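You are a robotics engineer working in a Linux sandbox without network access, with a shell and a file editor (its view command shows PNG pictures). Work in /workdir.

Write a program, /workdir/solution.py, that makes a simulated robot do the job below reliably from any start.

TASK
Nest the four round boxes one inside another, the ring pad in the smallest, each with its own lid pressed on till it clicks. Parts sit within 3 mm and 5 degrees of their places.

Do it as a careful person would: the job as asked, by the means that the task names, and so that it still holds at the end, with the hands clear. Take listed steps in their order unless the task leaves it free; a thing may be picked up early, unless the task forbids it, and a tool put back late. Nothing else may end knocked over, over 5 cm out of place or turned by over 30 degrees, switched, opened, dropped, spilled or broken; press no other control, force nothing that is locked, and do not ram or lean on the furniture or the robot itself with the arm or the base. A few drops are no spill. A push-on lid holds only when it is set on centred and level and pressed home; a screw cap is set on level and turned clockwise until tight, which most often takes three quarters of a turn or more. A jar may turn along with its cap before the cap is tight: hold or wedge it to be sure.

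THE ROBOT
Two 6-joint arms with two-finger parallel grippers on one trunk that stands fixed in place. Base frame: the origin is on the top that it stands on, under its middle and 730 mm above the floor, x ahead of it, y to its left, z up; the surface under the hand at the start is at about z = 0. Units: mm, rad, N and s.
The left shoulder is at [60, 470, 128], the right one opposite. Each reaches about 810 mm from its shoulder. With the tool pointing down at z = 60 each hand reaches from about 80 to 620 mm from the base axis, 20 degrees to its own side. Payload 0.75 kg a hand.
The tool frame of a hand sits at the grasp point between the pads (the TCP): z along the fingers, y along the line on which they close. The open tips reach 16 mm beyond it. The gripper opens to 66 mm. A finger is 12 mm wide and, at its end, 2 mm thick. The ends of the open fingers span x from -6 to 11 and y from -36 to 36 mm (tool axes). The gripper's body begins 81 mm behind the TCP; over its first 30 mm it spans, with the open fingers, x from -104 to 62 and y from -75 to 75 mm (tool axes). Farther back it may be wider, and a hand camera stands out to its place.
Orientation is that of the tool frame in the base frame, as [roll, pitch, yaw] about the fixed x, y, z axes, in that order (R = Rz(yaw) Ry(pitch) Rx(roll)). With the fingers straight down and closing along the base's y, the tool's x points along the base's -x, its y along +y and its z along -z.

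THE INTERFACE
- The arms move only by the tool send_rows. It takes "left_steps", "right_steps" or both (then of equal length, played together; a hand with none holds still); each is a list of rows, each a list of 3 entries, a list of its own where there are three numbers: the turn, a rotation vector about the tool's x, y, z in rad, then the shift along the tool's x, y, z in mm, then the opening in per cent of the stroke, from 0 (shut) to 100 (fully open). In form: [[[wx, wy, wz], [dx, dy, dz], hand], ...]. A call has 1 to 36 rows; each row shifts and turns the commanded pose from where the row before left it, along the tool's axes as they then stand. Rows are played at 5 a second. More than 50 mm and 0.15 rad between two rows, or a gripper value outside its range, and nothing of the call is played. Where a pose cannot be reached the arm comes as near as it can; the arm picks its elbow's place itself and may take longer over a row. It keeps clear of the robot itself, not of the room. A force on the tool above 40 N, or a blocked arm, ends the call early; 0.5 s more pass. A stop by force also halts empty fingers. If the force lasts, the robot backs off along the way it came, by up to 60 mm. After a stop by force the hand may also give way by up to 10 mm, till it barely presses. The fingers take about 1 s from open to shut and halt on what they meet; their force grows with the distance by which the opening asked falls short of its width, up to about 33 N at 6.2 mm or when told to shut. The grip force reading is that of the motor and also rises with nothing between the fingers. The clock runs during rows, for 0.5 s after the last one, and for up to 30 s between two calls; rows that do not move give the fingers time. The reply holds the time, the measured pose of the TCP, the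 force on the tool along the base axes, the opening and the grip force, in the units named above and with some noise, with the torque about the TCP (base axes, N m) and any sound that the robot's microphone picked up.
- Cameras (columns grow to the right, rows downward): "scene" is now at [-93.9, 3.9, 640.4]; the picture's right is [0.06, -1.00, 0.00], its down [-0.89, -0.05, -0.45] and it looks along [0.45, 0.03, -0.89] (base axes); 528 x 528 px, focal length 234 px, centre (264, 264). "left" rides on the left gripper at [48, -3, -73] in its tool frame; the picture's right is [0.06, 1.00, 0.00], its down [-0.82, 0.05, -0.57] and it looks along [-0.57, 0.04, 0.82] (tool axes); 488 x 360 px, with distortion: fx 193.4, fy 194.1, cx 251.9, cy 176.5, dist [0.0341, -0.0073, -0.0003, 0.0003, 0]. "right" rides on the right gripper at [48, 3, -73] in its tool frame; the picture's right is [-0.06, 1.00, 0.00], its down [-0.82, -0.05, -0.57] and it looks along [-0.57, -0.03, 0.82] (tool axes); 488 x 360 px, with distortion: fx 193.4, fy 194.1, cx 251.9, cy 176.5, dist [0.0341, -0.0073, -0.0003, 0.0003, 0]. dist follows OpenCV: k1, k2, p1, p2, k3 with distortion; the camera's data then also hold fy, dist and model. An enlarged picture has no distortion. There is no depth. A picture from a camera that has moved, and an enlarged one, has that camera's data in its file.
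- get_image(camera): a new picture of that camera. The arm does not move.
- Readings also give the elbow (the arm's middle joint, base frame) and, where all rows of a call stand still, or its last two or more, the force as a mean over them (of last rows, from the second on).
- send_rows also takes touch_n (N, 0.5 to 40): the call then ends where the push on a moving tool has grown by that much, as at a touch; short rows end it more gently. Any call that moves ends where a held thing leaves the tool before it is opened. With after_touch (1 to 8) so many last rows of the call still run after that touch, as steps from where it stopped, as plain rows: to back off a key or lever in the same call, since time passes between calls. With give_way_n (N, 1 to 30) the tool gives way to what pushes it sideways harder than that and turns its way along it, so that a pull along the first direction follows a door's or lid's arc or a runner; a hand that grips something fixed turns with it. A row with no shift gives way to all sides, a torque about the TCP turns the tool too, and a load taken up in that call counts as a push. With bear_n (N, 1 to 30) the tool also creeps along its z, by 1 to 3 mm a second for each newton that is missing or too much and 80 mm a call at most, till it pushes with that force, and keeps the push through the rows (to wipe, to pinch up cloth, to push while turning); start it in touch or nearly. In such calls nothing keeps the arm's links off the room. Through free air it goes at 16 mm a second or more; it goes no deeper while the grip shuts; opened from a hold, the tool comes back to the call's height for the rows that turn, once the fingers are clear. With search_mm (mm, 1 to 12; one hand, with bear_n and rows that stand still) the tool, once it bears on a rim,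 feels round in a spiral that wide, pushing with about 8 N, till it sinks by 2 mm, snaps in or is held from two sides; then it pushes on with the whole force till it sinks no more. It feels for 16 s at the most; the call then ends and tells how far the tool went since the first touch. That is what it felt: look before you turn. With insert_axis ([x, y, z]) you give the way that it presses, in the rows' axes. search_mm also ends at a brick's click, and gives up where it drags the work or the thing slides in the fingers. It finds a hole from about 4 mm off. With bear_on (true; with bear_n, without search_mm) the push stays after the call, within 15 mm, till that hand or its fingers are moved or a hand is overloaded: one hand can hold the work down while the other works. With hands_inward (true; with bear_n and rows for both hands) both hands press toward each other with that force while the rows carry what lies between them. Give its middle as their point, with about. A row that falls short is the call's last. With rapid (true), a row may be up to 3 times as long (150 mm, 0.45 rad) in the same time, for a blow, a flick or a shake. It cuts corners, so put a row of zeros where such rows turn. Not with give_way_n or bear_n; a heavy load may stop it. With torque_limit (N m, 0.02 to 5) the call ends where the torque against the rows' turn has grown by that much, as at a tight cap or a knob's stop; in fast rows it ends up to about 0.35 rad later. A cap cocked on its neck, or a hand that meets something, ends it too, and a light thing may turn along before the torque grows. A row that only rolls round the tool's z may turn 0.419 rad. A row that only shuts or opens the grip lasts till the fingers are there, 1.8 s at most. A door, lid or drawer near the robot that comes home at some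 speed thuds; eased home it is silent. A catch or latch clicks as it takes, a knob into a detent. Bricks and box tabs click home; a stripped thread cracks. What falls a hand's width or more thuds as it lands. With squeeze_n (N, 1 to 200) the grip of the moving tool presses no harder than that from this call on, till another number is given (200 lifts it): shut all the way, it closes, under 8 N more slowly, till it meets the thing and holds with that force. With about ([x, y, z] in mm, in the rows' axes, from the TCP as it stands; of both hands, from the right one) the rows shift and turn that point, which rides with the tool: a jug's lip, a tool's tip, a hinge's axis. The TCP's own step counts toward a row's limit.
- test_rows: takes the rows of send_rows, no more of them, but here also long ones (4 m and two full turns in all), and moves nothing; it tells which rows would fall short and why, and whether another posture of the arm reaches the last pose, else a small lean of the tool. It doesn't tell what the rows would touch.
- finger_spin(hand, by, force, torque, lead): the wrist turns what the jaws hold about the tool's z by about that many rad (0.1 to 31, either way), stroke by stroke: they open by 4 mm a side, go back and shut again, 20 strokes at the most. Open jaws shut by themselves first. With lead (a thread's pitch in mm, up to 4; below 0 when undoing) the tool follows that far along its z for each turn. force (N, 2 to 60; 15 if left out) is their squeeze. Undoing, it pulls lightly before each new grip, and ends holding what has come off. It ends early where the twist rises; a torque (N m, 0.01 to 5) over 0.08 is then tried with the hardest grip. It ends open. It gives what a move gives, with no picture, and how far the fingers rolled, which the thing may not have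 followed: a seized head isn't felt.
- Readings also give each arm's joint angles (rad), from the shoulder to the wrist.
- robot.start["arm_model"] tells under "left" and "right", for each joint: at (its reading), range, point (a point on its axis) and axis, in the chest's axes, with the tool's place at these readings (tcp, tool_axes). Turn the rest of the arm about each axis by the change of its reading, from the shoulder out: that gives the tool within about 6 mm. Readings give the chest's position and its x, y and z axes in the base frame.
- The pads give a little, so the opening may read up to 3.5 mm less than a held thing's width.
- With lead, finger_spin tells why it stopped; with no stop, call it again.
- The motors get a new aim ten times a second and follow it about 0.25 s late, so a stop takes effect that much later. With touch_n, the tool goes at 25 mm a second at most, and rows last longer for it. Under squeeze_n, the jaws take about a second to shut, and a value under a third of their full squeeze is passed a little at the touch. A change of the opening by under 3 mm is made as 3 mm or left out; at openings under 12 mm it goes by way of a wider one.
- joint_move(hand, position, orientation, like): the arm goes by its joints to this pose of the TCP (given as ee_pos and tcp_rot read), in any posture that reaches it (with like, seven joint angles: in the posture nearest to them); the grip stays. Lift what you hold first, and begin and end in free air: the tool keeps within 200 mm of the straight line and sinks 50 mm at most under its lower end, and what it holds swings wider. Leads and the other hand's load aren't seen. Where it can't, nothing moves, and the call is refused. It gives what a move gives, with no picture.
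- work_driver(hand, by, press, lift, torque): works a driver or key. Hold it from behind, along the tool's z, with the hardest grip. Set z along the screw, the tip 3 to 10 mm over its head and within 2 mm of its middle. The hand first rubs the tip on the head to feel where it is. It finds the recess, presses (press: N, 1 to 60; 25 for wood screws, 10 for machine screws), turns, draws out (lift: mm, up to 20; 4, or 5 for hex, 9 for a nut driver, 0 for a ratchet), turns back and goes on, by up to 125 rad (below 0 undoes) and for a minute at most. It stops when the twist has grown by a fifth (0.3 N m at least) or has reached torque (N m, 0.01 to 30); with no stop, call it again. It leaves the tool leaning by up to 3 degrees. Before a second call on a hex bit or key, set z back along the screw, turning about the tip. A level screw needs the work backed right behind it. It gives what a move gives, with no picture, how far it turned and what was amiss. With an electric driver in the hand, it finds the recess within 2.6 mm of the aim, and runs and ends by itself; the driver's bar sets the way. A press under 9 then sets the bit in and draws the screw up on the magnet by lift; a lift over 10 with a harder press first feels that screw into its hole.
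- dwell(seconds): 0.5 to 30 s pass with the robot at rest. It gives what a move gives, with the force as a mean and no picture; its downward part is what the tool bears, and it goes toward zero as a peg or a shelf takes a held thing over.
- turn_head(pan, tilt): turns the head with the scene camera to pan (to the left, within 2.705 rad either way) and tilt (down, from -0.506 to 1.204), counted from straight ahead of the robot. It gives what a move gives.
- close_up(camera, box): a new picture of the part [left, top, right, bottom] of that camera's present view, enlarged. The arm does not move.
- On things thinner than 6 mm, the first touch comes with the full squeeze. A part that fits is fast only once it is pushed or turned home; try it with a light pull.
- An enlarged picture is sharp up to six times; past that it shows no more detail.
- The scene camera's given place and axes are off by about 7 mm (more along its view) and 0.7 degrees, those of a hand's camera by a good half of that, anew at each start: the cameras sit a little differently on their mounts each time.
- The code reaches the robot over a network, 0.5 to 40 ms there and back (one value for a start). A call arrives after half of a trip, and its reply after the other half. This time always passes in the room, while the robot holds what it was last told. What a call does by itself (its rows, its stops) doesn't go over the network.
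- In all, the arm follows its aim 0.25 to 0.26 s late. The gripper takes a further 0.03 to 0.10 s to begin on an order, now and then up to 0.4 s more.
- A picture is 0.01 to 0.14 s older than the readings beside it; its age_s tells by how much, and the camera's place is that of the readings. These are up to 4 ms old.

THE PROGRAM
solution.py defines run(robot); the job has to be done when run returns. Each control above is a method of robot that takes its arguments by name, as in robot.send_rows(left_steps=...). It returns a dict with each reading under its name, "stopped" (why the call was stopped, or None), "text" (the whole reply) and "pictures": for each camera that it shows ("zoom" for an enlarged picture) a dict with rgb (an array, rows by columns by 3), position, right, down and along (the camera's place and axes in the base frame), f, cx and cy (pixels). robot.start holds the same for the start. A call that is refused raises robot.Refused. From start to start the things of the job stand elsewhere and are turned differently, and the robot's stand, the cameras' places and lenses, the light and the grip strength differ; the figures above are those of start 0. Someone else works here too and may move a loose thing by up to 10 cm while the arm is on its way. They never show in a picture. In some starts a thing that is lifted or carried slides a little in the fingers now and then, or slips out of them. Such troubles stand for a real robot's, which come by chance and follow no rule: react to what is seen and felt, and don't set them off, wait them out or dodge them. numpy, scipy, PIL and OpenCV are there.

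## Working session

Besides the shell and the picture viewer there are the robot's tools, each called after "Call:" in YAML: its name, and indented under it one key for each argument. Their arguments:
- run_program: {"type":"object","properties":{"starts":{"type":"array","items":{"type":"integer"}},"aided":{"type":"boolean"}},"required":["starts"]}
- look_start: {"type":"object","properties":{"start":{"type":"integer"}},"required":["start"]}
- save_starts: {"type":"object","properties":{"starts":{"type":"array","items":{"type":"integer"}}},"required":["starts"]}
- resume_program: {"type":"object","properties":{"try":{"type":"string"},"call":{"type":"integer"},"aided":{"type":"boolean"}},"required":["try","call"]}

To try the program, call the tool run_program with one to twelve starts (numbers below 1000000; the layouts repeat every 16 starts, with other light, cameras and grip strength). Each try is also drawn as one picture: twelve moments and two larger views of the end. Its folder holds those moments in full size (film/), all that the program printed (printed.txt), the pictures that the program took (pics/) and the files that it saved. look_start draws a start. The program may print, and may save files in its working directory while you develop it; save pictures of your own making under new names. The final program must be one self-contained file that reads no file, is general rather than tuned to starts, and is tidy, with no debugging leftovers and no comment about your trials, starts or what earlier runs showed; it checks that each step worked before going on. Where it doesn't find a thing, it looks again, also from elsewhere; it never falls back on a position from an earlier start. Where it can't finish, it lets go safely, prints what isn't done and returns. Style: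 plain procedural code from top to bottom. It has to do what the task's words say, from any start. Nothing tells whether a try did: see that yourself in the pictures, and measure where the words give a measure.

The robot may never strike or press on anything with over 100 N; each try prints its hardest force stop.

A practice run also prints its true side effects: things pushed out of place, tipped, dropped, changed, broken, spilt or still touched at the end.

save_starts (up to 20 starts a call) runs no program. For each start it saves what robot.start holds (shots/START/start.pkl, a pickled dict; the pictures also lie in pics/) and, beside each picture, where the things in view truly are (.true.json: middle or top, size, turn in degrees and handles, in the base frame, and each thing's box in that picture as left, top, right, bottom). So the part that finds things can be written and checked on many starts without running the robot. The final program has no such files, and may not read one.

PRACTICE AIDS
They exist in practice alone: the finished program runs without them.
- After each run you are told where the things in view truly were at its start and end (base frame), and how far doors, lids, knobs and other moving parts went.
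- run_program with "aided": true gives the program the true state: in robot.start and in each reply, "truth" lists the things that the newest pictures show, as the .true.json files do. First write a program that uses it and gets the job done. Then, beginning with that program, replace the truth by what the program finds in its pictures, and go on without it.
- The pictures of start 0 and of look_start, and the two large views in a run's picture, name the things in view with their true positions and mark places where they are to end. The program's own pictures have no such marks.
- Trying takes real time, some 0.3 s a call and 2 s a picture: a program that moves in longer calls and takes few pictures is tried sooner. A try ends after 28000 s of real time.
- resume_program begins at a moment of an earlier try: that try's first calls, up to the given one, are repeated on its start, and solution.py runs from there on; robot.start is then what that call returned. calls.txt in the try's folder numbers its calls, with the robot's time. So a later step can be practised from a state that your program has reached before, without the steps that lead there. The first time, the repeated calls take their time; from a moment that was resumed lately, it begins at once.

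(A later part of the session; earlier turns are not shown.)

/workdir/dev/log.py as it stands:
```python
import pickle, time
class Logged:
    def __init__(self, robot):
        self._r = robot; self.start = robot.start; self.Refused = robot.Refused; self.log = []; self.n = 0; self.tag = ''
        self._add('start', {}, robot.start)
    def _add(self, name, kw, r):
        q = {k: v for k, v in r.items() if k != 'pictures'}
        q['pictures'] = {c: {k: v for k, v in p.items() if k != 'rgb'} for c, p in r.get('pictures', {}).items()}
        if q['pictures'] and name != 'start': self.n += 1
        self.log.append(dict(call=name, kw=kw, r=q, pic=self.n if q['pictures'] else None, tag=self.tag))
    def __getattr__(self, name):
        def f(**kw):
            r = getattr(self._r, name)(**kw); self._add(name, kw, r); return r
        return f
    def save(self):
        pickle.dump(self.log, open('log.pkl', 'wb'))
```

```bash
cd /workdir; cat > dev/kin.py <<'E'
import numpy as np
from scipy.spatial.transform import Rotation as Rot
def rv(w): return Rot.from_rotvec(w).as_matrix()
def vr(R): return Rot.from_matrix(R).as_rotvec()
J=[0,1,3,4,5,6]
class Arm:
    def __init__(s,start,h):
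        m=start['arm_model'][h]
        s.at=np.array(m['at'])[J];s.ax=np.array(m['axis'])[J];s.ax/=np.linalg.norm(s.ax,axis=1)[:,None]
        s.pt=np.array(m['point'])[J]+[0,0,128];s.tcp=np.array(m['tcp'])+[0,0,128]
        u,_,v=np.linalg.svd(np.array(m['tool_axes']).T);s.R=u@v
    def fk(s,q):
        R=np.eye(3);t=np.zeros(3);A=[];P=[]
        for i in range(6):
            A.append(R@s.ax[i]);P.append(R@s.pt[i]+t)
            Q=rv(s.ax[i]*(q[i]-s.at[i]));t=R@(s.pt[i]-Q@s.pt[i])+t;R=R@Q
        p=R@s.tcp+t;A=np.array(A);P=np.array(P)
        s.A=A;s.P=P
        return p,R@s.R,np.vstack([np.cross(A,p-P).T,A.T])
    def ik(s,p,R,q):
        q=np.array(q,float)
        for i in range(8):
            p0,R0,Jm=s.fk(q);e=np.r_[p-p0,vr(R@R0.T)]
            q+=np.linalg.solve(Jm,e)
            if abs(e).max()<1e-6:break
        return q
E
cat > dev/a2.py <<'E'
import pickle,sys
from kin import *
np.set_printoptions(precision=1,suppress=True,linewidth=200,formatter={'float':lambda x:'%6.1f'%x})
L=pickle.load(open(sys.argv[1]+'/log.pkl','rb'))
h='right';A=Arm(L[0]['r'],h)
cp=np.array(L[0]['r'][h+'_ee_pos'])+[2,2.5,4];cR=np.diag([-1.,1,-1])
for k,e in enumerate(L):
    r=e['r'];p=np.array(r[h+'_ee_pos']);R=Rot.from_euler('xyz',r[h+'_tcp_rot']).as_matrix();qr=np.array(r[h+'_joint angles'])[J]
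    for row in e['kw'].get(h+'_steps',[]): cp=cp+cR@row[1];cR=cR@rv(row[0])
    q=A.ik(p,R,qr);qc=A.ik(cp,cR,qr)
    Jm=A.fk(q)[2];tau=(Jm[:3].T@r[h+'_ft_force']/1000+Jm[3:].T@r[h+'_moment'])
    if k<4 or (k%3==0): print(k,e['tag'],(q-qc)*1000,p-cp,tau, (A.fk(qr)[0]-p))
E
python3 dev/a2.py runs/005_start0
```

```text
0  [   0.4  -11.6   34.7   -0.0   -7.7   -0.1] [  -2.0   -2.5   -4.0] [  -0.0   -0.3   -0.7   -0.0   -0.6   -0.0] [   0.1    0.0    0.1]
1  [  -2.4   12.9   10.0    0.3    6.6    5.5] [  -1.0   -3.2   -8.4] [  -0.1   -0.7   -5.5   -0.0   -3.4    0.0] [   0.4   -0.5    0.1]
2  [  -0.8   11.5   11.4   -1.4    4.8    1.7] [  -1.2   -2.9   -8.3] [  -0.4   -0.4   -5.4   -0.1   -3.6    0.0] [  -0.1   -0.3   -0.1]
3  [   0.7   10.4   12.3   -2.9    7.1   -2.1] [  -1.9   -3.3   -8.1] [  -0.3    1.0   -0.5   -0.3   -1.2   -0.0] [   0.1   -0.1   -0.2]
6 zero [   1.0    8.7   13.3   -3.1    5.8   -1.8] [  -2.0   -3.3   -7.7] [  -0.2    1.3   -0.0   -0.2   -1.0   -0.0] [  -0.3   -0.1    0.2]
9 ax0 [   3.2    2.5   21.2   -2.2    4.0    0.2] [  -3.9   -4.2   -7.4] [   0.4    2.1    2.4    0.2    0.4    0.0] [  -0.1    0.5    0.5]
12 ax0 [   3.8   -3.5   21.6   -1.7    5.5    0.8] [  -4.6   -4.5   -5.1] [   0.0    2.2    3.5   -0.0    1.2    0.1] [  -0.4   -0.0   -0.4]
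15 ax0 [   3.8   -8.4   24.0   -2.9    5.1    0.9] [  -4.8   -5.2   -3.7] [   0.4    2.1    4.8    0.1    2.4    0.0] [   0.0    0.2   -0.0]
18 ax0 [   3.2  -14.6   24.2   -1.5    2.0   -1.8] [  -4.7   -4.9   -1.1] [   0.5    2.0    5.3    0.1    2.6   -0.0] [  -0.2   -0.3   -0.2]
21 ax0 [  -2.5   -8.6   15.3   -1.4    4.9   -7.6] [  -1.7   -4.8   -1.0] [  -0.1   -0.7   -1.4   -0.1   -0.7   -0.0] [  -0.2   -0.4   -0.3]
24 ax0 [  -3.7   -3.7    9.0   -1.3    6.3   -6.7] [  -0.5   -3.9   -1.2] [  -0.5   -0.8   -2.8   -0.3   -1.6   -0.1] [  -0.5    0.1   -0.1]
27 ax0 [  -3.7    1.3    8.0   -0.8    8.3   -6.9] [  -0.5   -3.8   -3.0] [  -0.6   -1.3   -4.1   -0.3   -2.2   -0.0] [  -0.2   -0.2   -0.0]
30 ax0 [  -2.0    7.7    7.3   -1.3    9.7   -5.1] [  -0.9   -3.4   -5.4] [  -0.3   -0.9   -5.1   -0.2   -3.0   -0.1] [   0.2    0.0    0.1]
33 ax0 [  -3.6   11.7    6.9   -1.5   11.1   -6.6] [  -0.3   -3.8   -7.0] [  -0.4   -0.6   -5.3   -0.2   -3.4    0.0] [  -0.1    0.2   -0.4]
36 ax0 [  -2.7   13.9    7.8   -1.3    9.0   -5.7] [  -0.5   -3.3   -8.2] [  -0.5   -0.7   -5.7   -0.3   -3.5   -0.0] [   0.0    0.2    0.4]
39 ax0 [  -0.5   11.1   11.6   -1.2    8.0   -3.6] [  -1.7   -3.5   -8.1] [  -0.1   -0.1   -4.5   -0.0   -3.0   -0.0] [   0.0    0.1    0.4]
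42 ax0 [   2.8    4.8   19.9   -1.6    5.0   -2.2] [  -3.7   -4.2   -8.0] [   0.4    1.9    1.4    0.2    0.0    0.0] [   0.2   -0.5   -0.4]
45 ax0 [   4.9   -1.1   25.6   -2.0    3.3   -0.0] [  -5.1   -4.7   -7.2] [   0.0    2.2    3.2   -0.0    1.1    0.1] [   0.1    0.1    0.8]
48 ax0 [   3.1   -7.5   29.6   -0.5   -0.5   -0.1] [  -5.0   -5.3   -5.8] [   0.2    1.6    3.2    0.1    1.5    0.0] [  -0.2   -0.3    0.2]
51 ax0 [   3.2  -13.3   29.5   -1.1   -0.6    0.1] [  -5.1   -5.5   -3.3] [   0.6    2.2    4.6    0.2    2.1   -0.0] [  -0.1   -0.0    0.4]
54 ax0 [   3.7  -18.2   28.8   -1.6   -1.0    0.7] [  -5.2   -5.4   -1.0] [   0.4    2.1    5.2    0.1    2.5    0.0] [   0.5   -0.2    0.5]
57 dwell [   1.9  -16.8   22.9   -1.8    0.5   -1.1] [  -3.9   -4.9    0.2] [   0.1    1.1    3.0    0.0    1.5    0.0] [  -0.3    0.0    0.3]
60 ax1 [  -2.2  -21.1   25.7   -1.7    2.0   -5.2] [  -3.1   -6.8    1.2] [  -0.1    1.7    5.9   -0.1    3.2   -0.0] [  -0.5   -0.2    0.1]
63 ax1 [  -3.0  -20.6   26.6   -1.6    0.6   -6.1] [  -2.7   -6.9    0.7] [  -0.3    2.1    6.4   -0.2    3.4   -0.0] [  -0.3    0.1    0.3]
66 ax1 [  -3.5  -18.8   24.7   -1.7    0.8   -4.5] [  -2.2   -6.6    0.6] [  -0.6    1.8    5.7   -0.3    3.1   -0.0] [  -0.3    0.6    0.2]
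69 ax1 [  -4.9  -19.8   25.3    0.4    1.0   -7.2] [  -2.1   -6.9    0.9] [  -0.4    1.2    4.9   -0.2    2.8   -0.0] [  -0.3    0.3    0.3]
72 ax1 [  -0.0  -11.8   13.4    0.3    4.9   -3.3] [  -2.6   -3.8    1.0] [  -0.1   -1.1   -1.2   -0.1   -0.3    0.0] [  -0.0   -0.1   -0.2]
75 ax1 [   3.9   -3.1   12.7   -1.0    5.9   -0.2] [  -3.6   -2.7   -2.6] [   0.4   -1.9   -4.4    0.2   -2.0    0.1] [   0.0    0.4    0.4]
78 ax1 [   2.3    5.7    8.5   -0.6    8.4   -0.9] [  -2.6   -2.3   -5.0] [   0.2   -1.0   -4.6    0.1   -2.6    0.0] [  -0.1    0.4    0.2]
81 ax1 [   3.3   12.2   13.1   -2.0    7.3    0.3] [  -3.1   -2.7   -9.2] [   0.1   -1.1   -6.0    0.0   -3.6    0.0] [   0.2   -0.3   -0.6]
84 ax1 [   3.9   14.0    9.2   -2.1    9.5    1.0] [  -3.0   -2.1   -8.7] [   0.6   -1.1   -5.7    0.3   -3.4    0.1] [  -0.3   -0.0   -0.4]
87 ax1 [   1.3   13.6    8.6   -0.3    9.4   -3.9] [  -2.3   -2.4   -8.3] [   0.4   -0.4   -5.4    0.2   -3.4    0.0] [  -0.6    0.2   -0.8]
90 ax1 [   2.2    9.7   15.9   -0.3    5.9   -3.0] [  -3.2   -3.2   -8.9] [   0.6    0.9   -2.0    0.2   -1.8    0.0] [   0.2    0.2    0.4]
93 ax1 [  -1.7    0.2   25.9   -0.5    1.5   -6.9] [  -3.0   -5.7   -7.8] [  -0.4    2.7    4.2   -0.2    1.5   -0.0] [   0.2    0.1   -0.1]
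96 ax1 [  -3.1   -8.7   26.7   -0.9    0.5   -6.2] [  -2.6   -6.4   -4.4] [  -0.2    2.4    4.6   -0.1    1.8   -0.0] [  -0.3   -0.1    0.2]
99 ax1 [  -3.1  -16.2   24.5   -1.4    2.3   -6.1] [  -2.6   -6.6   -0.5] [  -0.8    2.2    5.9   -0.4    2.9    0.0] [  -0.1    0.4    0.5]
102 ax1 [  -2.4  -21.0   26.5    0.3    1.0   -4.7] [  -3.3   -6.6    0.9] [  -0.2    1.8    5.7   -0.1    3.0   -0.0] [  -0.3   -0.1   -0.1]
105 ax1 [  -4.6  -19.2   25.1    0.4    0.5   -6.9] [  -2.2   -6.7    0.6] [  -0.1    2.0    5.9   -0.1    3.1   -0.0] [  -0.2    0.2    0.6]
108 dwell [  -1.7  -17.8   20.5    0.2    1.8   -5.0] [  -2.7   -5.3    1.4] [   0.1    0.6    2.9    0.0    1.7   -0.1] [   0.2    0.3   -0.1]
111 ax2 [  -2.1  -15.6   26.0    0.7    0.0   -5.4] [  -3.1   -6.0   -1.2] [  -0.4    1.7    4.9   -0.3    2.4   -0.0] [  -0.0   -0.0   -0.2]
114 ax2 [  -0.9  -16.3   31.4   -1.3   -3.4   -4.0] [  -3.5   -6.4   -2.5] [   0.1    2.3    5.4   -0.0    2.6   -0.0] [   0.1    0.0   -0.1]
117 ax2 [  -1.0  -13.6   27.7   -1.0    1.4   -4.2] [  -3.5   -6.3   -2.6] [  -0.2    1.8    4.8   -0.1    2.4   -0.0] [   0.0   -0.1   -0.1]
120 ax2 [  -0.5  -13.1   29.8   -1.1   -3.0   -4.7] [  -3.3   -5.8   -3.4] [  -0.7    2.5    5.1   -0.3    2.2   -0.0] [   0.3   -0.1    0.4]
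123 ax2 [  -1.1  -13.1   16.8   -1.3    8.0   -5.2] [  -2.7   -5.4    0.5] [  -0.1   -0.5    0.8   -0.1    1.2    0.0] [  -0.3    0.3    0.0]
126 ax2 [  -1.6  -14.8   10.2    0.2    9.1   -4.9] [  -2.2   -4.5    3.2] [   0.1   -2.1   -3.1    0.1   -1.0    0.0] [  -0.3    0.3    0.0]
129 ax2 [  -1.6  -14.8   10.6    0.2    8.7   -4.9] [  -2.2   -4.5    3.1] [   0.4   -2.5   -3.5    0.2   -1.0   -0.0] [  -0.4    0.1   -0.2]
132 ax2 [  -1.1  -15.8   13.1    0.0    5.2   -4.4] [  -2.3   -4.3    2.8] [  -0.0   -2.1   -3.0   -0.0   -0.8    0.0] [  -0.1    0.2    0.5]
135 ax2 [  -1.4  -15.7    7.9    0.0   10.3   -4.6] [  -2.1   -4.2    4.3] [  -0.1   -2.2   -2.4   -0.1   -0.4   -0.0] [  -0.3    0.0    0.5]
138 ax2 [  -1.3  -17.1    9.2   -0.1    9.4   -4.5] [  -2.2   -4.3    4.5] [   0.1   -2.3   -2.7   -0.0   -0.5   -0.0] [  -0.1    0.3   -0.3]
141 ax2 [  -1.2  -16.4   12.6    0.0    6.3   -4.5] [  -2.3   -4.4    3.2] [  -0.4   -0.9    0.1   -0.2    0.6   -0.0] [  -0.1    0.2   -0.0]
144 ax2 [  -1.3  -15.4   21.5    0.3    0.4   -4.6] [  -2.8   -5.1    0.1] [  -0.2    0.8    3.0   -0.1    1.5   -0.0] [  -0.1    0.3    0.0]
147 ax2 [  -0.4  -13.8   26.4   -1.3   -1.1   -3.5] [  -3.3   -5.7   -2.1] [   0.4    2.0    5.2    0.2    2.6    0.0] [  -0.1    0.1    0.4]
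150 ax2 [   0.0  -11.8   25.6   -1.1   -0.2   -3.1] [  -3.3   -5.4   -2.7] [   0.2    2.4    5.3    0.1    2.4   -0.0] [   0.1   -0.0    0.7]
153 ax2 [  -0.5  -10.8   24.4   -1.0    1.9   -3.7] [  -3.2   -5.6   -2.8] [  -0.0    2.1    5.1    0.0    2.4   -0.0] [   0.0    0.3    0.8]
156 ax2 [  -0.4   -9.9   24.2   -1.0    1.3   -3.6] [  -3.1   -5.4   -3.1] [  -0.2    2.4    5.1   -0.1    2.3   -0.0] [   0.2    0.5   -0.1]
159 dwell [   0.4   -9.0   19.0   -1.3    1.7   -2.8] [  -2.7   -4.3   -1.9] [   0.0    1.0    2.3    0.0    1.1   -0.0] [   0.2   -0.0    0.2]
162 rot0 [   2.4    1.1    8.6   -3.0    8.2   -0.7] [  -2.3   -2.7   -3.2] [   0.5   -1.5   -4.5    0.1   -2.4   -0.0] [  -0.1    0.3    0.1]
165 rot0 [   2.0   10.9    6.5   -1.4   12.6    0.7] [  -2.4   -2.5   -6.8] [   0.2   -0.8   -5.5    0.1   -3.4    0.0] [   0.2    0.1   -0.5]
168 rot0 [  -2.6   -1.6   24.2    4.3   -2.2   -4.8] [  -2.6   -4.4   -6.7] [   0.1    0.6   -1.1    0.2   -0.9   -0.0] [   0.3    0.3    0.2]
171 rot0 [  -3.6  -10.6   25.6    6.0   -0.9   -4.6] [  -3.1   -5.3   -3.2] [  -0.4    2.3    4.9   -0.1    2.2    0.0] [   0.0   -0.4   -0.3]
174 rot0 [  -3.8  -19.4   23.5    2.6    6.0   -3.5] [  -3.2   -6.9    1.2] [  -0.3    1.9    6.1   -0.0    3.4   -0.0] [   0.4   -0.3   -0.2]
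177 rot0 [  -7.4  -22.1   28.7    8.2   -3.1   -8.4] [  -2.5   -6.7    0.9] [  -0.3    2.0    5.9    0.0    3.1   -0.0] [   0.3    0.0   -0.1]
180 rot0 [  -0.5  -10.0   11.3   -2.1   12.4   -1.0] [  -2.5   -5.0    0.9] [   0.0   -1.4   -1.8   -0.1   -0.3    0.0] [  -0.6    0.1   -0.1]
183 rot0 [   4.0    0.2    9.8   -6.0    8.1    3.9] [  -2.5   -2.9   -3.1] [   0.3   -1.5   -4.7    0.1   -2.5    0.0] [   0.2    0.3    0.3]
186 rot0 [   2.8    9.6    9.2   -2.3    9.1    2.4] [  -2.5   -2.4   -7.0] [   0.4   -1.1   -5.2    0.2   -3.1    0.0] [  -0.0    0.2   -0.6]
189 rot1 [   3.5    7.1   14.0   -3.9    3.0    5.1] [  -2.5   -2.4   -7.4] [   0.2   -0.3   -4.5    0.0   -3.0    0.0] [   0.4   -0.0    0.1]
192 rot1 [   4.5   -0.9   22.8   -5.1    1.9    6.0] [  -3.9   -4.1   -6.6] [   0.6    2.5    3.8    0.1    1.3    0.0] [   0.6   -0.3   -0.1]
195 rot1 [  -1.4    2.0   15.3    4.1   12.0   -1.3] [  -3.4   -4.6   -5.5] [   0.1    1.0    0.1    0.1   -0.2   -0.0] [  -0.4    0.4    0.1]
198 rot1 [  -4.2    8.5   10.1    3.2    6.9   -5.2] [  -0.8   -3.3   -6.8] [  -0.5   -0.6   -4.3   -0.1   -3.0   -0.0] [  -0.1   -0.0    0.4]
201 rot1 [  -3.1   13.4    9.6    0.1    9.9   -1.5] [  -0.8   -3.6   -8.8] [  -0.7   -0.9   -6.0   -0.2   -3.8    0.0] [   0.4   -0.3    0.2]
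204 rot1 [  -3.7   15.3    7.0    1.5   12.6   -2.1] [  -0.7   -3.5   -8.9] [  -0.5   -0.6   -4.9   -0.2   -3.0   -0.0] [   0.4   -0.2   -0.5]
207 rot1 [   0.7    7.6   18.9   -4.3    0.2    3.0] [  -1.7   -3.6   -9.1] [   0.1    1.7   -0.5    0.1   -1.6   -0.0] [  -0.3    0.4    0.6]
210 rot1 [   4.0   -0.5   28.2   -6.8   -5.1    6.1] [  -3.3   -4.3   -8.4] [   0.5    2.0    1.6    0.2   -0.1    0.0] [  -0.2    0.4   -0.1]
213 rot1 [   5.1   -7.0   26.1   -8.2    1.2    9.0] [  -4.1   -5.1   -5.0] [   0.0    2.3    4.3   -0.1    1.7    0.0] [  -0.1   -0.2   -0.6]
216 rot2 [   0.7  -11.8   28.8   -2.1   -4.6    2.7] [  -3.4   -5.2   -3.7] [   0.1    2.1    4.0   -0.1    1.6    0.0] [  -0.1    0.4    0.0]
219 rot2 [   0.8  -12.6   25.0   -0.1   -0.1    4.7] [  -3.8   -5.0   -2.2] [   0.2    1.5    3.5    0.1    1.7    0.0] [  -0.2    0.2    0.0]
222 rot2 [   0.9  -12.4   23.3    2.1    3.5   -3.2] [  -4.4   -5.0   -1.8] [   0.1    2.1    4.6   -0.1    2.1    0.0] [   0.6    0.2    0.3]
225 rot2 [   0.3  -10.9   20.8   -1.8    4.8   -5.5] [  -3.3   -5.3   -1.7] [  -0.1    0.2    1.2    0.0    1.1   -0.0] [   0.0    0.1    0.1]
228 rot2 [   0.3  -11.6   21.2    0.1    3.2   -9.8] [  -3.5   -4.9   -1.5] [   0.0    0.6    2.3   -0.2    1.2   -0.0] [  -0.1   -0.1   -0.1]
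231 rot2 [  -0.1  -10.9   20.1    0.0    3.3   -4.1] [  -3.2   -4.8   -1.5] [  -0.2   -0.2   -0.4   -0.0    0.2   -0.0] [   0.1   -0.2    0.2]
234 rot2 [  -0.8  -11.1   20.8   -0.3    0.7    0.1] [  -2.7   -4.7   -1.6] [  -0.1   -1.3   -2.5    0.1   -0.9    0.0] [  -0.2    0.0    0.3]
237 rot2 [  -1.8  -10.8   20.4    1.7    0.5    0.9] [  -2.6   -4.6   -1.6] [   0.3   -1.0   -2.2    0.3   -0.8    0.0] [  -0.5    0.3    0.4]
240 rot2 [  -1.6  -11.2   20.4   -0.4   -0.8   -1.7] [  -2.2   -4.6   -1.4] [  -0.1    0.9    1.7   -0.2    0.6    0.0] [   0.1   -0.4    0.1]
243 rot2 [  -0.9  -11.9   21.1    2.5   -1.1    2.7] [  -3.0   -4.2   -1.3] [  -0.0    0.3    1.4    0.0    0.7    0.0] [   0.1   -0.2    0.1]
```

```bash
cd /workdir; cat > dev/a3.py <<'E'
import pickle,sys
from kin import *
np.set_printoptions(precision=1,suppress=True,linewidth=200,formatter={'float':lambda x:'%7.2f'%x})
L=pickle.load(open(sys.argv[1]+'/log.pkl','rb'))
h='right';A=Arm(L[0]['r'],h)
cp=np.array(L[0]['r'][h+'_ee_pos'])+[2,2.5,4];cR=np.diag([-1.,1,-1])
X=[];Y=[];T=[]
for k,e in enumerate(L):
    r=e['r'];p=np.array(r[h+'_ee_pos']);R=Rot.from_euler('xyz',r[h+'_tcp_rot']).as_matrix();qr=np.array(r[h+'_joint angles'])[J]
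    for row in e['kw'].get(h+'_steps',[]): cp=cp+cR@row[1];cR=cR@rv(row[0])
    q=A.ik(p,R,qr);qc=A.ik(cp,cR,qr)
    Jm=A.fk(q)[2]
    if k>3:
        X.append((q-qc)*1000);Y.append(np.r_[r[h+'_ft_force'],r[h+'_moment']]);T.append(np.r_[Jm[:3].T@r[h+'_ft_force']/1000,Jm[3:].T@r[h+'_moment']])
X=np.array(X);Y=np.array(Y);T=np.array(T)
print(Y[5:60:5])
B=np.c_[Y,np.ones(len(Y))]
C=np.linalg.lstsq(B,X,rcond=None)[0];print(C.T);print((B@C-X).std(0),X.std(0))
print(Jm.T/[1000,1000,1000,1,1,1])
for i in range(6):
    B=np.c_[T[:,i],T[:,6+i],np.ones(len(Y))];c=np.linalg.lstsq(B,X[:,i],rcond=None)[0];print(i,c,(B@c-X[:,i]).std())
E
python3 dev/a3.py runs/005_start0
```

```text
[[  -3.00   -2.70   -6.30    0.32   -0.26   -0.01]
 [  -5.00   -4.30   -4.70   -0.16   -0.03    0.00]
 [  -2.40   -3.40   -2.10    0.07   -0.18    0.01]
 [   5.90    6.20    3.20   -0.14    0.04    0.05]
 [   9.10   12.90    5.50   -0.36    0.20    0.03]
 [  11.40   15.10    4.90   -0.36    0.22    0.04]
 [   9.30   14.20    2.80   -0.31    0.21    0.04]
 [  -2.40   -4.10   -6.50   -0.01    0.01   -0.02]
 [  -5.80   -7.90   -7.70    0.16   -0.15   -0.04]
 [  -8.80  -11.40   -7.70    0.33   -0.29   -0.01]
 [  -9.80  -14.40   -6.70    0.32   -0.27   -0.01]]
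[[  -1.11    0.80   -0.26   -7.54   -6.51  -22.04   -0.58]
 [   0.92    1.39   -2.51   -1.38    0.57    0.39   -8.27]
 [  -0.53   -0.01   -0.89   -0.38    8.00  -13.48   17.08]
 [  -0.06    0.01    0.17   12.43   15.41    2.25   -0.06]
 [   0.30   -0.08    0.00  -10.57   -3.85    8.77    4.31]
 [  -1.03    0.84   -0.21    0.56   -0.86  -43.99   -2.63]]
[   1.64    2.29    2.53    1.87    2.49    2.32] [   2.69   10.71    7.43    2.25    4.29    3.45]
[[  -0.36    0.24    0.00    0.00    0.00    1.00]
 [   0.03    0.05   -0.43   -0.82    0.57    0.00]
 [  -0.13   -0.18   -0.30   -0.82    0.57   -0.00]
 [  -0.16    0.11    0.01    0.57    0.82   -0.08]
 [  -0.11   -0.16   -0.00   -0.82    0.57    0.04]
 [   0.00   -0.00   -0.00   -0.02    0.04   -1.00]]
0 [   4.25  -23.24   -0.11] 1.7512825057239902
1 [   4.15   34.44   -7.42] 8.623999588826768
2 [   1.74    2.58   17.36] 2.736528748905457
3 [  -0.40   19.50   -0.25] 1.8933158541970787
4 [  -0.56    6.03    4.50] 2.5463604821837227
5 [-989.47   67.47   -2.30] 2.6168014322467497
```

```bash
cd /workdir; cat > dev/ctl.py <<'E'
D0=np.array([3.5,16,9,4,5,4])*1e-3
class Hand:
    def __init__(s,robot,h):
        s.robot=robot;s.h=h;s.A=Arm(robot.start,h);s.grip=100;s.note(robot.start)
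        s.cp=s.p+[0,0,2];s.cR=s.R.copy();s.mid=np.zeros(6);s.d=D0.copy()
    def note(s,r):
        h=s.h;s.r=r;s.p=np.array(r[h+'_ee_pos']);s.R=Rot.from_euler('xyz',r[h+'_tcp_rot']).as_matrix()
        s.q=s.A.ik(s.p,s.R,np.array(r[h+'_joint angles'])[J]);s.gap=r[h+'_finger_gap'];s.F=np.array(r[h+'_ft_force'])
        return r
    def rows(s,p,R,v=25):
        dp=p-s.cp;dw=vr(R@s.cR.T);n=int(max(1,np.ceil(np.linalg.norm(dp)/v),np.ceil(np.linalg.norm(dw)/0.1)));out=[]
        for i in range(n):
            out.append([(s.cR.T@dw/n).tolist(),(s.cR.T@dp/n).tolist(),s.grip]);s.cR=rv(dw/n)@s.cR
        s.cp=np.array(p,float)
        return out
    def send(s,rows,**kw):
        return s.note(s.robot.send_rows(**{s.h+'_steps':rows},**kw))
    def go(s,p,R,it=4,tol=0.35,v=25):
        p=np.array(p,float);qt=s.A.ik(p,R,s.q) if np.linalg.norm(p-s.p)<30 and np.linalg.norm(vr(R@s.R.T))<.2 else None
        if qt is None:
            qt=s.q
            for a in np.linspace(0,1,8)[1:]: qt=s.A.ik(s.p+(p-s.p)*a,rv(vr(R@s.R.T)*a)@s.R,qt)
        log=[]
        for k in range(it):
            q0=s.q.copy();e=qt-q0
            lev=np.array([500,500,350,200,200,100])
            sg=np.sign(e)*(abs(e)*lev>0.15)
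            peak=qt+s.mid+sg*s.d
            rows=s.rows(*s.A.fk(peak)[:2],v=v);rows+=[[[0,0,0],[0,0,0],s.grip]]*2;rows+=s.rows(*s.A.fk(qt+s.mid)[:2])
            s.send(rows)
            moved=(s.q-q0)*sg;lag=peak-s.q
            new=lag-sg*s.d
            ok=(sg!=0)
            s.mid=np.where(ok,new,s.mid)
            err=np.linalg.norm(p-s.p);ew=np.linalg.norm(vr(R@s.R.T))
            log.append('%.1f/%.0f'%(err,ew*1000))
            print('   ',np.round(e*1000,1),np.round((qt-s.q)*1000,1),np.round(lag*1000,1))
            if err<tol and ew<0.004:break
        print(s.h,p,log,np.round(s.mid*1000,1))
def pose(az,lean=0):
    return rv([0,0,az])@rv([0,-lean,0])@np.diag([-1.,1,-1])
E
cat > dev/e2.py <<'E'
np.set_printoptions(precision=1,suppress=True,linewidth=200)
def zoom(robot,P,half=44):
    p=robot.start['pictures']['scene'];d=np.array(P)-p['position']
    c=[p['cx']+p['f']*d@p['right']/(d@p['along']),p['cy']+p['f']*d@p['down']/(d@p['along'])]
    return robot.close_up(camera='scene',box=[int(c[0]-half),int(c[1]-half),int(c[0]+half),int(c[1]+half)])
def run(robot):
    T={t['name']:t for t in robot.start['truth']}
    robot=Logged(robot)
    try:
        for n,t in T.items():
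            if 'board' not in n: robot.tag=n;zoom(robot,t['centre'])
        c=np.array(T['teal round box']['centre'])
        for h,sg in (('right',1),('left',-1)):
            H=Hand(robot,h)
            if h=='right':
                O=Hand(robot,'left');O.go([250,380,250],pose(-0.4),it=1)
            else: H=O
            b=np.array([c[0]-20,c[1]-sg*40,170])
            def look(tag):
                robot.tag=tag;robot.get_image(camera=h)
            az=sg*0.9
            H.go(b,pose(az));look('base');zoom(robot,H.p+[0,0,30])
            for d in ([20,0,0],[-20,0,0],[0,20,0],[0,-20,0],[0,0,20],[0,0,-20]):
                H.go(b+d,pose(az),it=1);look('off');H.go(b,pose(az));look('base')
            for w in ([.1,0,0],[-.1,0,0],[0,.1,0],[0,-.1,0],[0,0,.2],[0,0,-.2]):
                H.go(b,rv(w)@pose(az),it=1);look('off');H.go(b,pose(az),it=2);look('base')
            for p,a,l in (([c[0]-40,c[1],170],0,0),([c[0],c[1]-sg*50,170],sg*1.57,0),([c[0],c[1]-sg*30,160],sg*1.0,0.3),([c[0]-60,c[1]-sg*200,150],sg*1.0,0),([c[0]+100,c[1]-sg*150,150],sg*1.6,0),([c[0]-130,c[1]-sg*60,150],sg*0.5,0)):
                H.go(p,pose(a,l),it=3);look('far');zoom(robot,H.p+[0,0,30])
            H.go([250,-sg*380,250],pose(sg*0.4),it=1)
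    finally: robot.save()
E
cat dev/log.py dev/kin.py dev/ctl.py dev/e2.py > solution.py
```

```text
(no output)
```

Call:
run_program:
  starts: [5,14]
  aided: true

```text
start 5: the program ran to its end; ended at 230 s after 228 calls; force stops 0; side effects: none; picture: runs/006_start5/film.png
truly, at the start (base frame, mm): pink round box middle [170.0, -280.0, 45.0], turned -28.0 degrees; yellow round box middle [390.0, 170.0, 34.0], turned -90.0 degrees; purple round box middle [190.0, -120.0, 22.0], turned -90.0 degrees; ring pad middle [147.0, -23.0, 20.0], turned 41.0 degrees; teal round lid middle [219.0, 325.0, 28.0], turned 31.0 degrees; pink round lid middle [392.0, -256.0, 26.0], turned -48.0 degrees; yellow round lid middle [426.0, 288.0, 25.0], turned 28.0 degrees; purple round lid middle [405.0, -105.0, 23.0], turned -90.0 degrees; teal round box middle [295.0, 5.0, 57.0], turned -90.0 degrees; round box board middle [295.0, 5.0, 5.0], turned 90.0 degrees
truly, at the end (base frame, mm): pink round box middle [170.0, -280.0, 45.0], turned -28.0 degrees; yellow round box middle [390.0, 170.0, 34.0], turned -90.0 degrees; purple round box middle [190.0, -120.0, 22.0], turned -90.0 degrees; ring pad middle [147.0, -23.0, 20.0], turned 41.0 degrees; teal round lid middle [219.0, 325.0, 28.0], turned 31.0 degrees; pink round lid middle [392.0, -256.0, 26.0], turned -48.0 degrees; yellow round lid middle [426.0, 288.0, 25.0], turned 28.0 degrees; purple round lid middle [405.0, -105.0, 23.0], turned -90.0 degrees; teal round box middle [295.0, 5.0, 57.0], turned -90.0 degrees
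8  5.4  3.2 -7.1 -5. ] [  2.1  -1.8 -11.7  -4.2   5.6   7.5] [ -4.5 -26.   -5.8   9.6   2.8  -3.3]
left [255.   5. 170.] ['1.1/10', '1.3/5', '4.5/11'] [ -1.  -10.  -14.8   5.6   7.8   0.7]
    [ -115.8  -117.5   177.7    -5.4   -67.8 -1680.4] [-0.  -3.3  0.6  3.1  4.5 -6.5] [ -4.5 -29.3  -5.2   4.7   7.3  -9.8]
    [-0.  -3.3  0.6  3.1  4.5 -6.5] [ 0.2 -1.   5.3 -5.7 -7.5  5.9] [ -0.8 -30.4   0.    7.    9.8  -3.9]
    [ 0.2 -1.   5.3 -5.7 -7.5  5.9] [ 0.2 -0.8 -0.5  3.9  5.7 -2.3] [ -0.8 -31.1  -0.4   2.9   5.5   1.8]
left [295.  55. 170.] ['1.9/7', '1.6/9', '1.5/6'] [ -1.  -15.1  -9.4   6.9  10.5  -2.2]
    [  30.3 -143.7  281.9  -24.  -432.3  606.6] [-2.1  0.7  2.3  1.6 -3.2 -4. ] [  0.4 -30.4   1.9   4.5   2.3  -2.2]
    [-2.1  0.7  2.3  1.6 -3.2 -4. ] [ 2.2  1.1 -2.9 -4.1 -2.8  0.6] [-4.5  2.7 -1.   8.4 -0.5 -9.6]
    [ 2.2  1.1 -2.9 -4.1 -2.8  0.6] [0.1 0.8 0.1 0.7 4.  4.2] [  2.6   3.5 -18.9   1.1   3.5  -1.4]
left [295.  35. 160.] ['1.3/2', '1.5/7', '1.0/7'] [ -0.9 -12.5  -9.9   5.1   8.5  -5.6]
    [ -98.4 -377.6  493.    29.   188.4 -103.1] [-0.7 17.5 -8.1 -1.8 -0.5  3.4] [ -5.1 -11.   -9.    7.3  13.   -6.2]
    [-0.7 17.5 -8.1 -1.8 -0.5  3.4] [ 1.  -5.7  9.   3.7 -0.3 -5.4] [ -4.1  15.4 -18.    3.    7.7  -3.6]
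    [ 1.  -5.7  9.   3.7 -0.3 -5.4] [-1.4  4.6 -5.8 -3.7  0.1  7.2] [  1.6 -12.   -5.7   7.3   8.1  -4.4]
left [235. 205. 150.] ['4.3/10', '2.9/7', '2.1/8'] [ -1.9   4.  -14.7   3.3   8.   -0.4]
    [-233.9  467.7 -622.6   -4.3  153.6 -825.2] [  4.  -14.6  14.6  -2.4  -2.7  -0.1] [-1.4  5.4 -9.2 -3.1 10.4 -4.5]
    [  4.  -14.6  14.6  -2.4  -2.7  -0.1] [ -1.6  -3.8 -10.9   1.4   8.7  -1.2] [  4.  -30.5  -2.1  -1.7   9.1  -1.7]
    [ -1.6  -3.8 -10.9   1.4   8.7  -1.2] [ 0.8  1.1  6.  -2.4 -9.8 -2.4] [ -2.3 -29.3 -14.1   3.8   9.3  -2.8]
left [395. 155. 150.] ['4.3/6', '5.1/6', '2.4/5'] [  1.2 -13.3  -5.1  -0.2   4.3  -0.5]
    [ 563.  -140.   215.5   -1.2  -78.1 1659.7] [ -4.4  11.8 -13.3   9.2   5.   -5.6] [  0.3 -17.5  -9.4   5.1   4.3  -2.1]
    [ -4.4  11.8 -13.3   9.2   5.   -5.6] [ 2.1 -5.5 12.2 -1.1 -5.6  1.9] [ -4.5   9.  -15.2  12.    8.8  -8.2]
    [ 2.1 -5.5 12.2 -1.1 -5.6  1.9] [-4.6 -2.  -8.4  1.   6.4 -7.2] [ -2.1 -25.   -5.6   4.9   5.2  -7.4]
left [165.  65. 150.] ['2.9/10', '2.6/2', '3.8/5'] [ -5.6  -9.  -14.6   8.9  10.2 -11.4]
    [-879.1 -712.5  411.7    0.4  297.  -781.6] [  9.4  26.8  -4.9 -10.1  -4.6  11. ] [  0.3   1.8 -10.5  -1.2  10.6  -4.4]
left [250. 380. 250.] ['6.5/20'] [  3.8  17.8 -19.5   8.9   5.6  -0.4]

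start 14: the program ran to its end; ended at 235 s after 228 calls; force stops 0; side effects: none; picture: runs/006_start14/film.png
truly, at the start (base frame, mm): pink round box middle [127.0, -276.0, 44.0], turned 149.0 degrees; yellow round box middle [439.0, 66.0, 34.0], turned -23.0 degrees; purple round box middle [183.0, -140.0, 22.0], turned -117.0 degrees; ring pad middle [145.0, -15.0, 20.0], turned -153.0 degrees; teal round lid middle [217.0, 234.0, 28.0], turned -78.0 degrees; pink round lid middle [378.0, -177.0, 26.0], turned 97.0 degrees; yellow round lid middle [435.0, 235.0, 25.0], turned 123.0 degrees; purple round lid middle [260.0, -201.0, 23.0], turned 98.0 degrees; teal round box middle [295.0, 5.0, 57.0], turned -90.0 degrees; round box board middle [295.0, 5.0, 5.0], turned 90.0 degrees
truly, at the end (base frame, mm): pink round box middle [127.0, -276.0, 44.0], turned 149.0 degrees; yellow round box middle [439.0, 66.0, 34.0], turned -23.0 degrees; purple round box middle [183.0, -140.0, 22.0], turned -117.0 degrees; ring pad middle [145.0, -15.0, 20.0], turned -153.0 degrees; teal round lid middle [217.0, 234.0, 28.0], turned -78.0 degrees; pink round lid middle [378.0, -177.0, 26.0], turned 97.0 degrees; yellow round lid middle [435.0, 235.0, 25.0], turned 123.0 degrees; purple round lid middle [260.0, -201.0, 23.0], turned 98.0 degrees; teal round box middle [295.0, 5.0, 57.0], turned -90.0 degrees
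22.6   8.1   5.2  -3.7]
    [-0.3  1.  -4.7 -4.4  9.   5.1] [ 0.  -2.3  5.8  2.5 -4.3 -3.4] [ -2.9  12.3 -16.8   2.6  10.9   0.8]
left [255.   5. 170.] ['4.4/5', '1.6/9', '0.9/4'] [-3.  -3.7 -7.8  6.6  5.9 -3.2]
    [ -117.8  -117.8   194.9     1.3   -77.5 -1691.3] [  0.2 -10.3  -0.2   0.2  -3.1   0.8] [ -6.3 -30.    1.   10.8  -2.2  -6.4]
    [  0.2 -10.3  -0.2   0.2  -3.1   0.8] [ 0.1 -3.1 -0.8 -2.4  4.8  1.8] [ -2.6 -33.1  -8.9   4.4   2.7  -0.6]
    [ 0.1 -3.1 -0.8 -2.4  4.8  1.8] [ 0.6 -1.4  6.5 -1.7 -9.5 -6.8] [ -2.2 -34.4 -10.5   1.1   3.2  -5.2]
left [295.  55. 170.] ['5.0/14', '2.0/3', '1.4/9'] [ -2.8 -18.4  -1.5   5.1  -1.8  -9.2]
    [  30.6 -144.2  288.6  -29.5 -447.5  602.1] [ 0.2  4.3 -7.   2.2  9.6  6.3] [  0.9 -30.2   0.4   3.3   2.8   1.2]
    [ 0.2  4.3 -7.   2.2  9.6  6.3] [-0.5  3.9  2.8 -1.8 -8.5  0. ] [ -3.1   5.7 -14.7   9.5   4.2   1.2]
    [-0.5  3.9  2.8 -1.8 -8.5  0. ] [-0.1  2.5  1.   3.6  3.2 -4.8] [-6.1  8.2  4.3  5.1 -2.6 -7.6]
left [295.  35. 160.] ['0.5/10', '2.7/3', '2.1/8'] [-2.6 -7.8 -4.7  9.1  2.4 -2.8]
    [ -98.5 -376.   493.9   31.9  187.6 -112.2] [-2.4  7.9 -9.  -9.   6.1 -1.2] [ -8.5 -15.9  -4.8   4.1  13.5  -8. ]
    [-2.4  7.9 -9.  -9.   6.1 -1.2] [ 2.1  0.   2.   1.7 -2.1 -1.8] [ -6.5  16.1 -20.7  -2.2  11.4  -5.8]
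    [ 2.1  0.   2.   1.7 -2.1 -1.8] [-1.  -0.4  1.5 -1.7 -0.1  1.1] [-0.5 -0.3 -1.2  4.1  1.3 -7. ]
left [235. 205. 150.] ['2.9/10', '1.2/4', '0.8/2'] [ -4.    0.1 -10.2   0.1   6.3  -3. ]
    [-233.4  462.5 -615.2   -2.3  153.4 -831.3] [ 5.7  1.3  0.7  2.7 -6.5  2. ] [ -1.8  17.4 -18.5  -1.2   4.9  -5. ]
    [ 5.7  1.3  0.7  2.7 -6.5  2. ] [-3.9 -5.1 -2.2 -2.6  7.4 -4.9] [ 1.4 12.3 -2.7  4.3  2.3 -2. ]
    [-3.9 -5.1 -2.2 -2.6  7.4 -4.9] [ 2.3 -5.   8.5  1.1 -2.2  0.8] [ -3.3 -24.7 -12.3  -2.7  10.1  -9.2]
left [395. 155. 150.] ['3.5/6', '3.9/3', '2.1/2'] [ 0.2 -8.7 -3.3  1.3  5.1 -5.2]
    [ 564.5 -146.2  218.     2.3  -70.6 1662.8] [ -7.7   2.8 -10.1   5.3   1.7  -8.2] [ -4.  -21.9  -4.4  10.6   1.8  -9.3]
    [ -7.7   2.8 -10.1   5.3   1.7  -8.2] [ 2.9 -4.4 11.   1.2 -4.9  5.3] [ -8.1   5.7 -11.4  11.8   6.9 -12. ]
    [ 2.9 -4.4 11.   1.2 -4.9  5.3] [-0.2 -4.6 -4.  -0.4  6.1  2.4] [ -1.3 -30.9   2.6  11.4   2.9  -1.6]
left [165.  65. 150.] ['3.7/8', '2.8/3', '3.1/4'] [ -4.8 -14.9  -6.4   7.4   7.9  -5.6]
    [-874.7 -715.1  416.    -0.9  296.8 -771.9] [  6.8  33.2 -17.2 -11.3  -4.6   9.3] [ -1.5   2.3 -14.6  -7.9   8.3  -0.3]
left [250. 380. 250.] ['8.1/16'] [  2.   18.3 -23.6  -3.9   3.3   3.7]
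```

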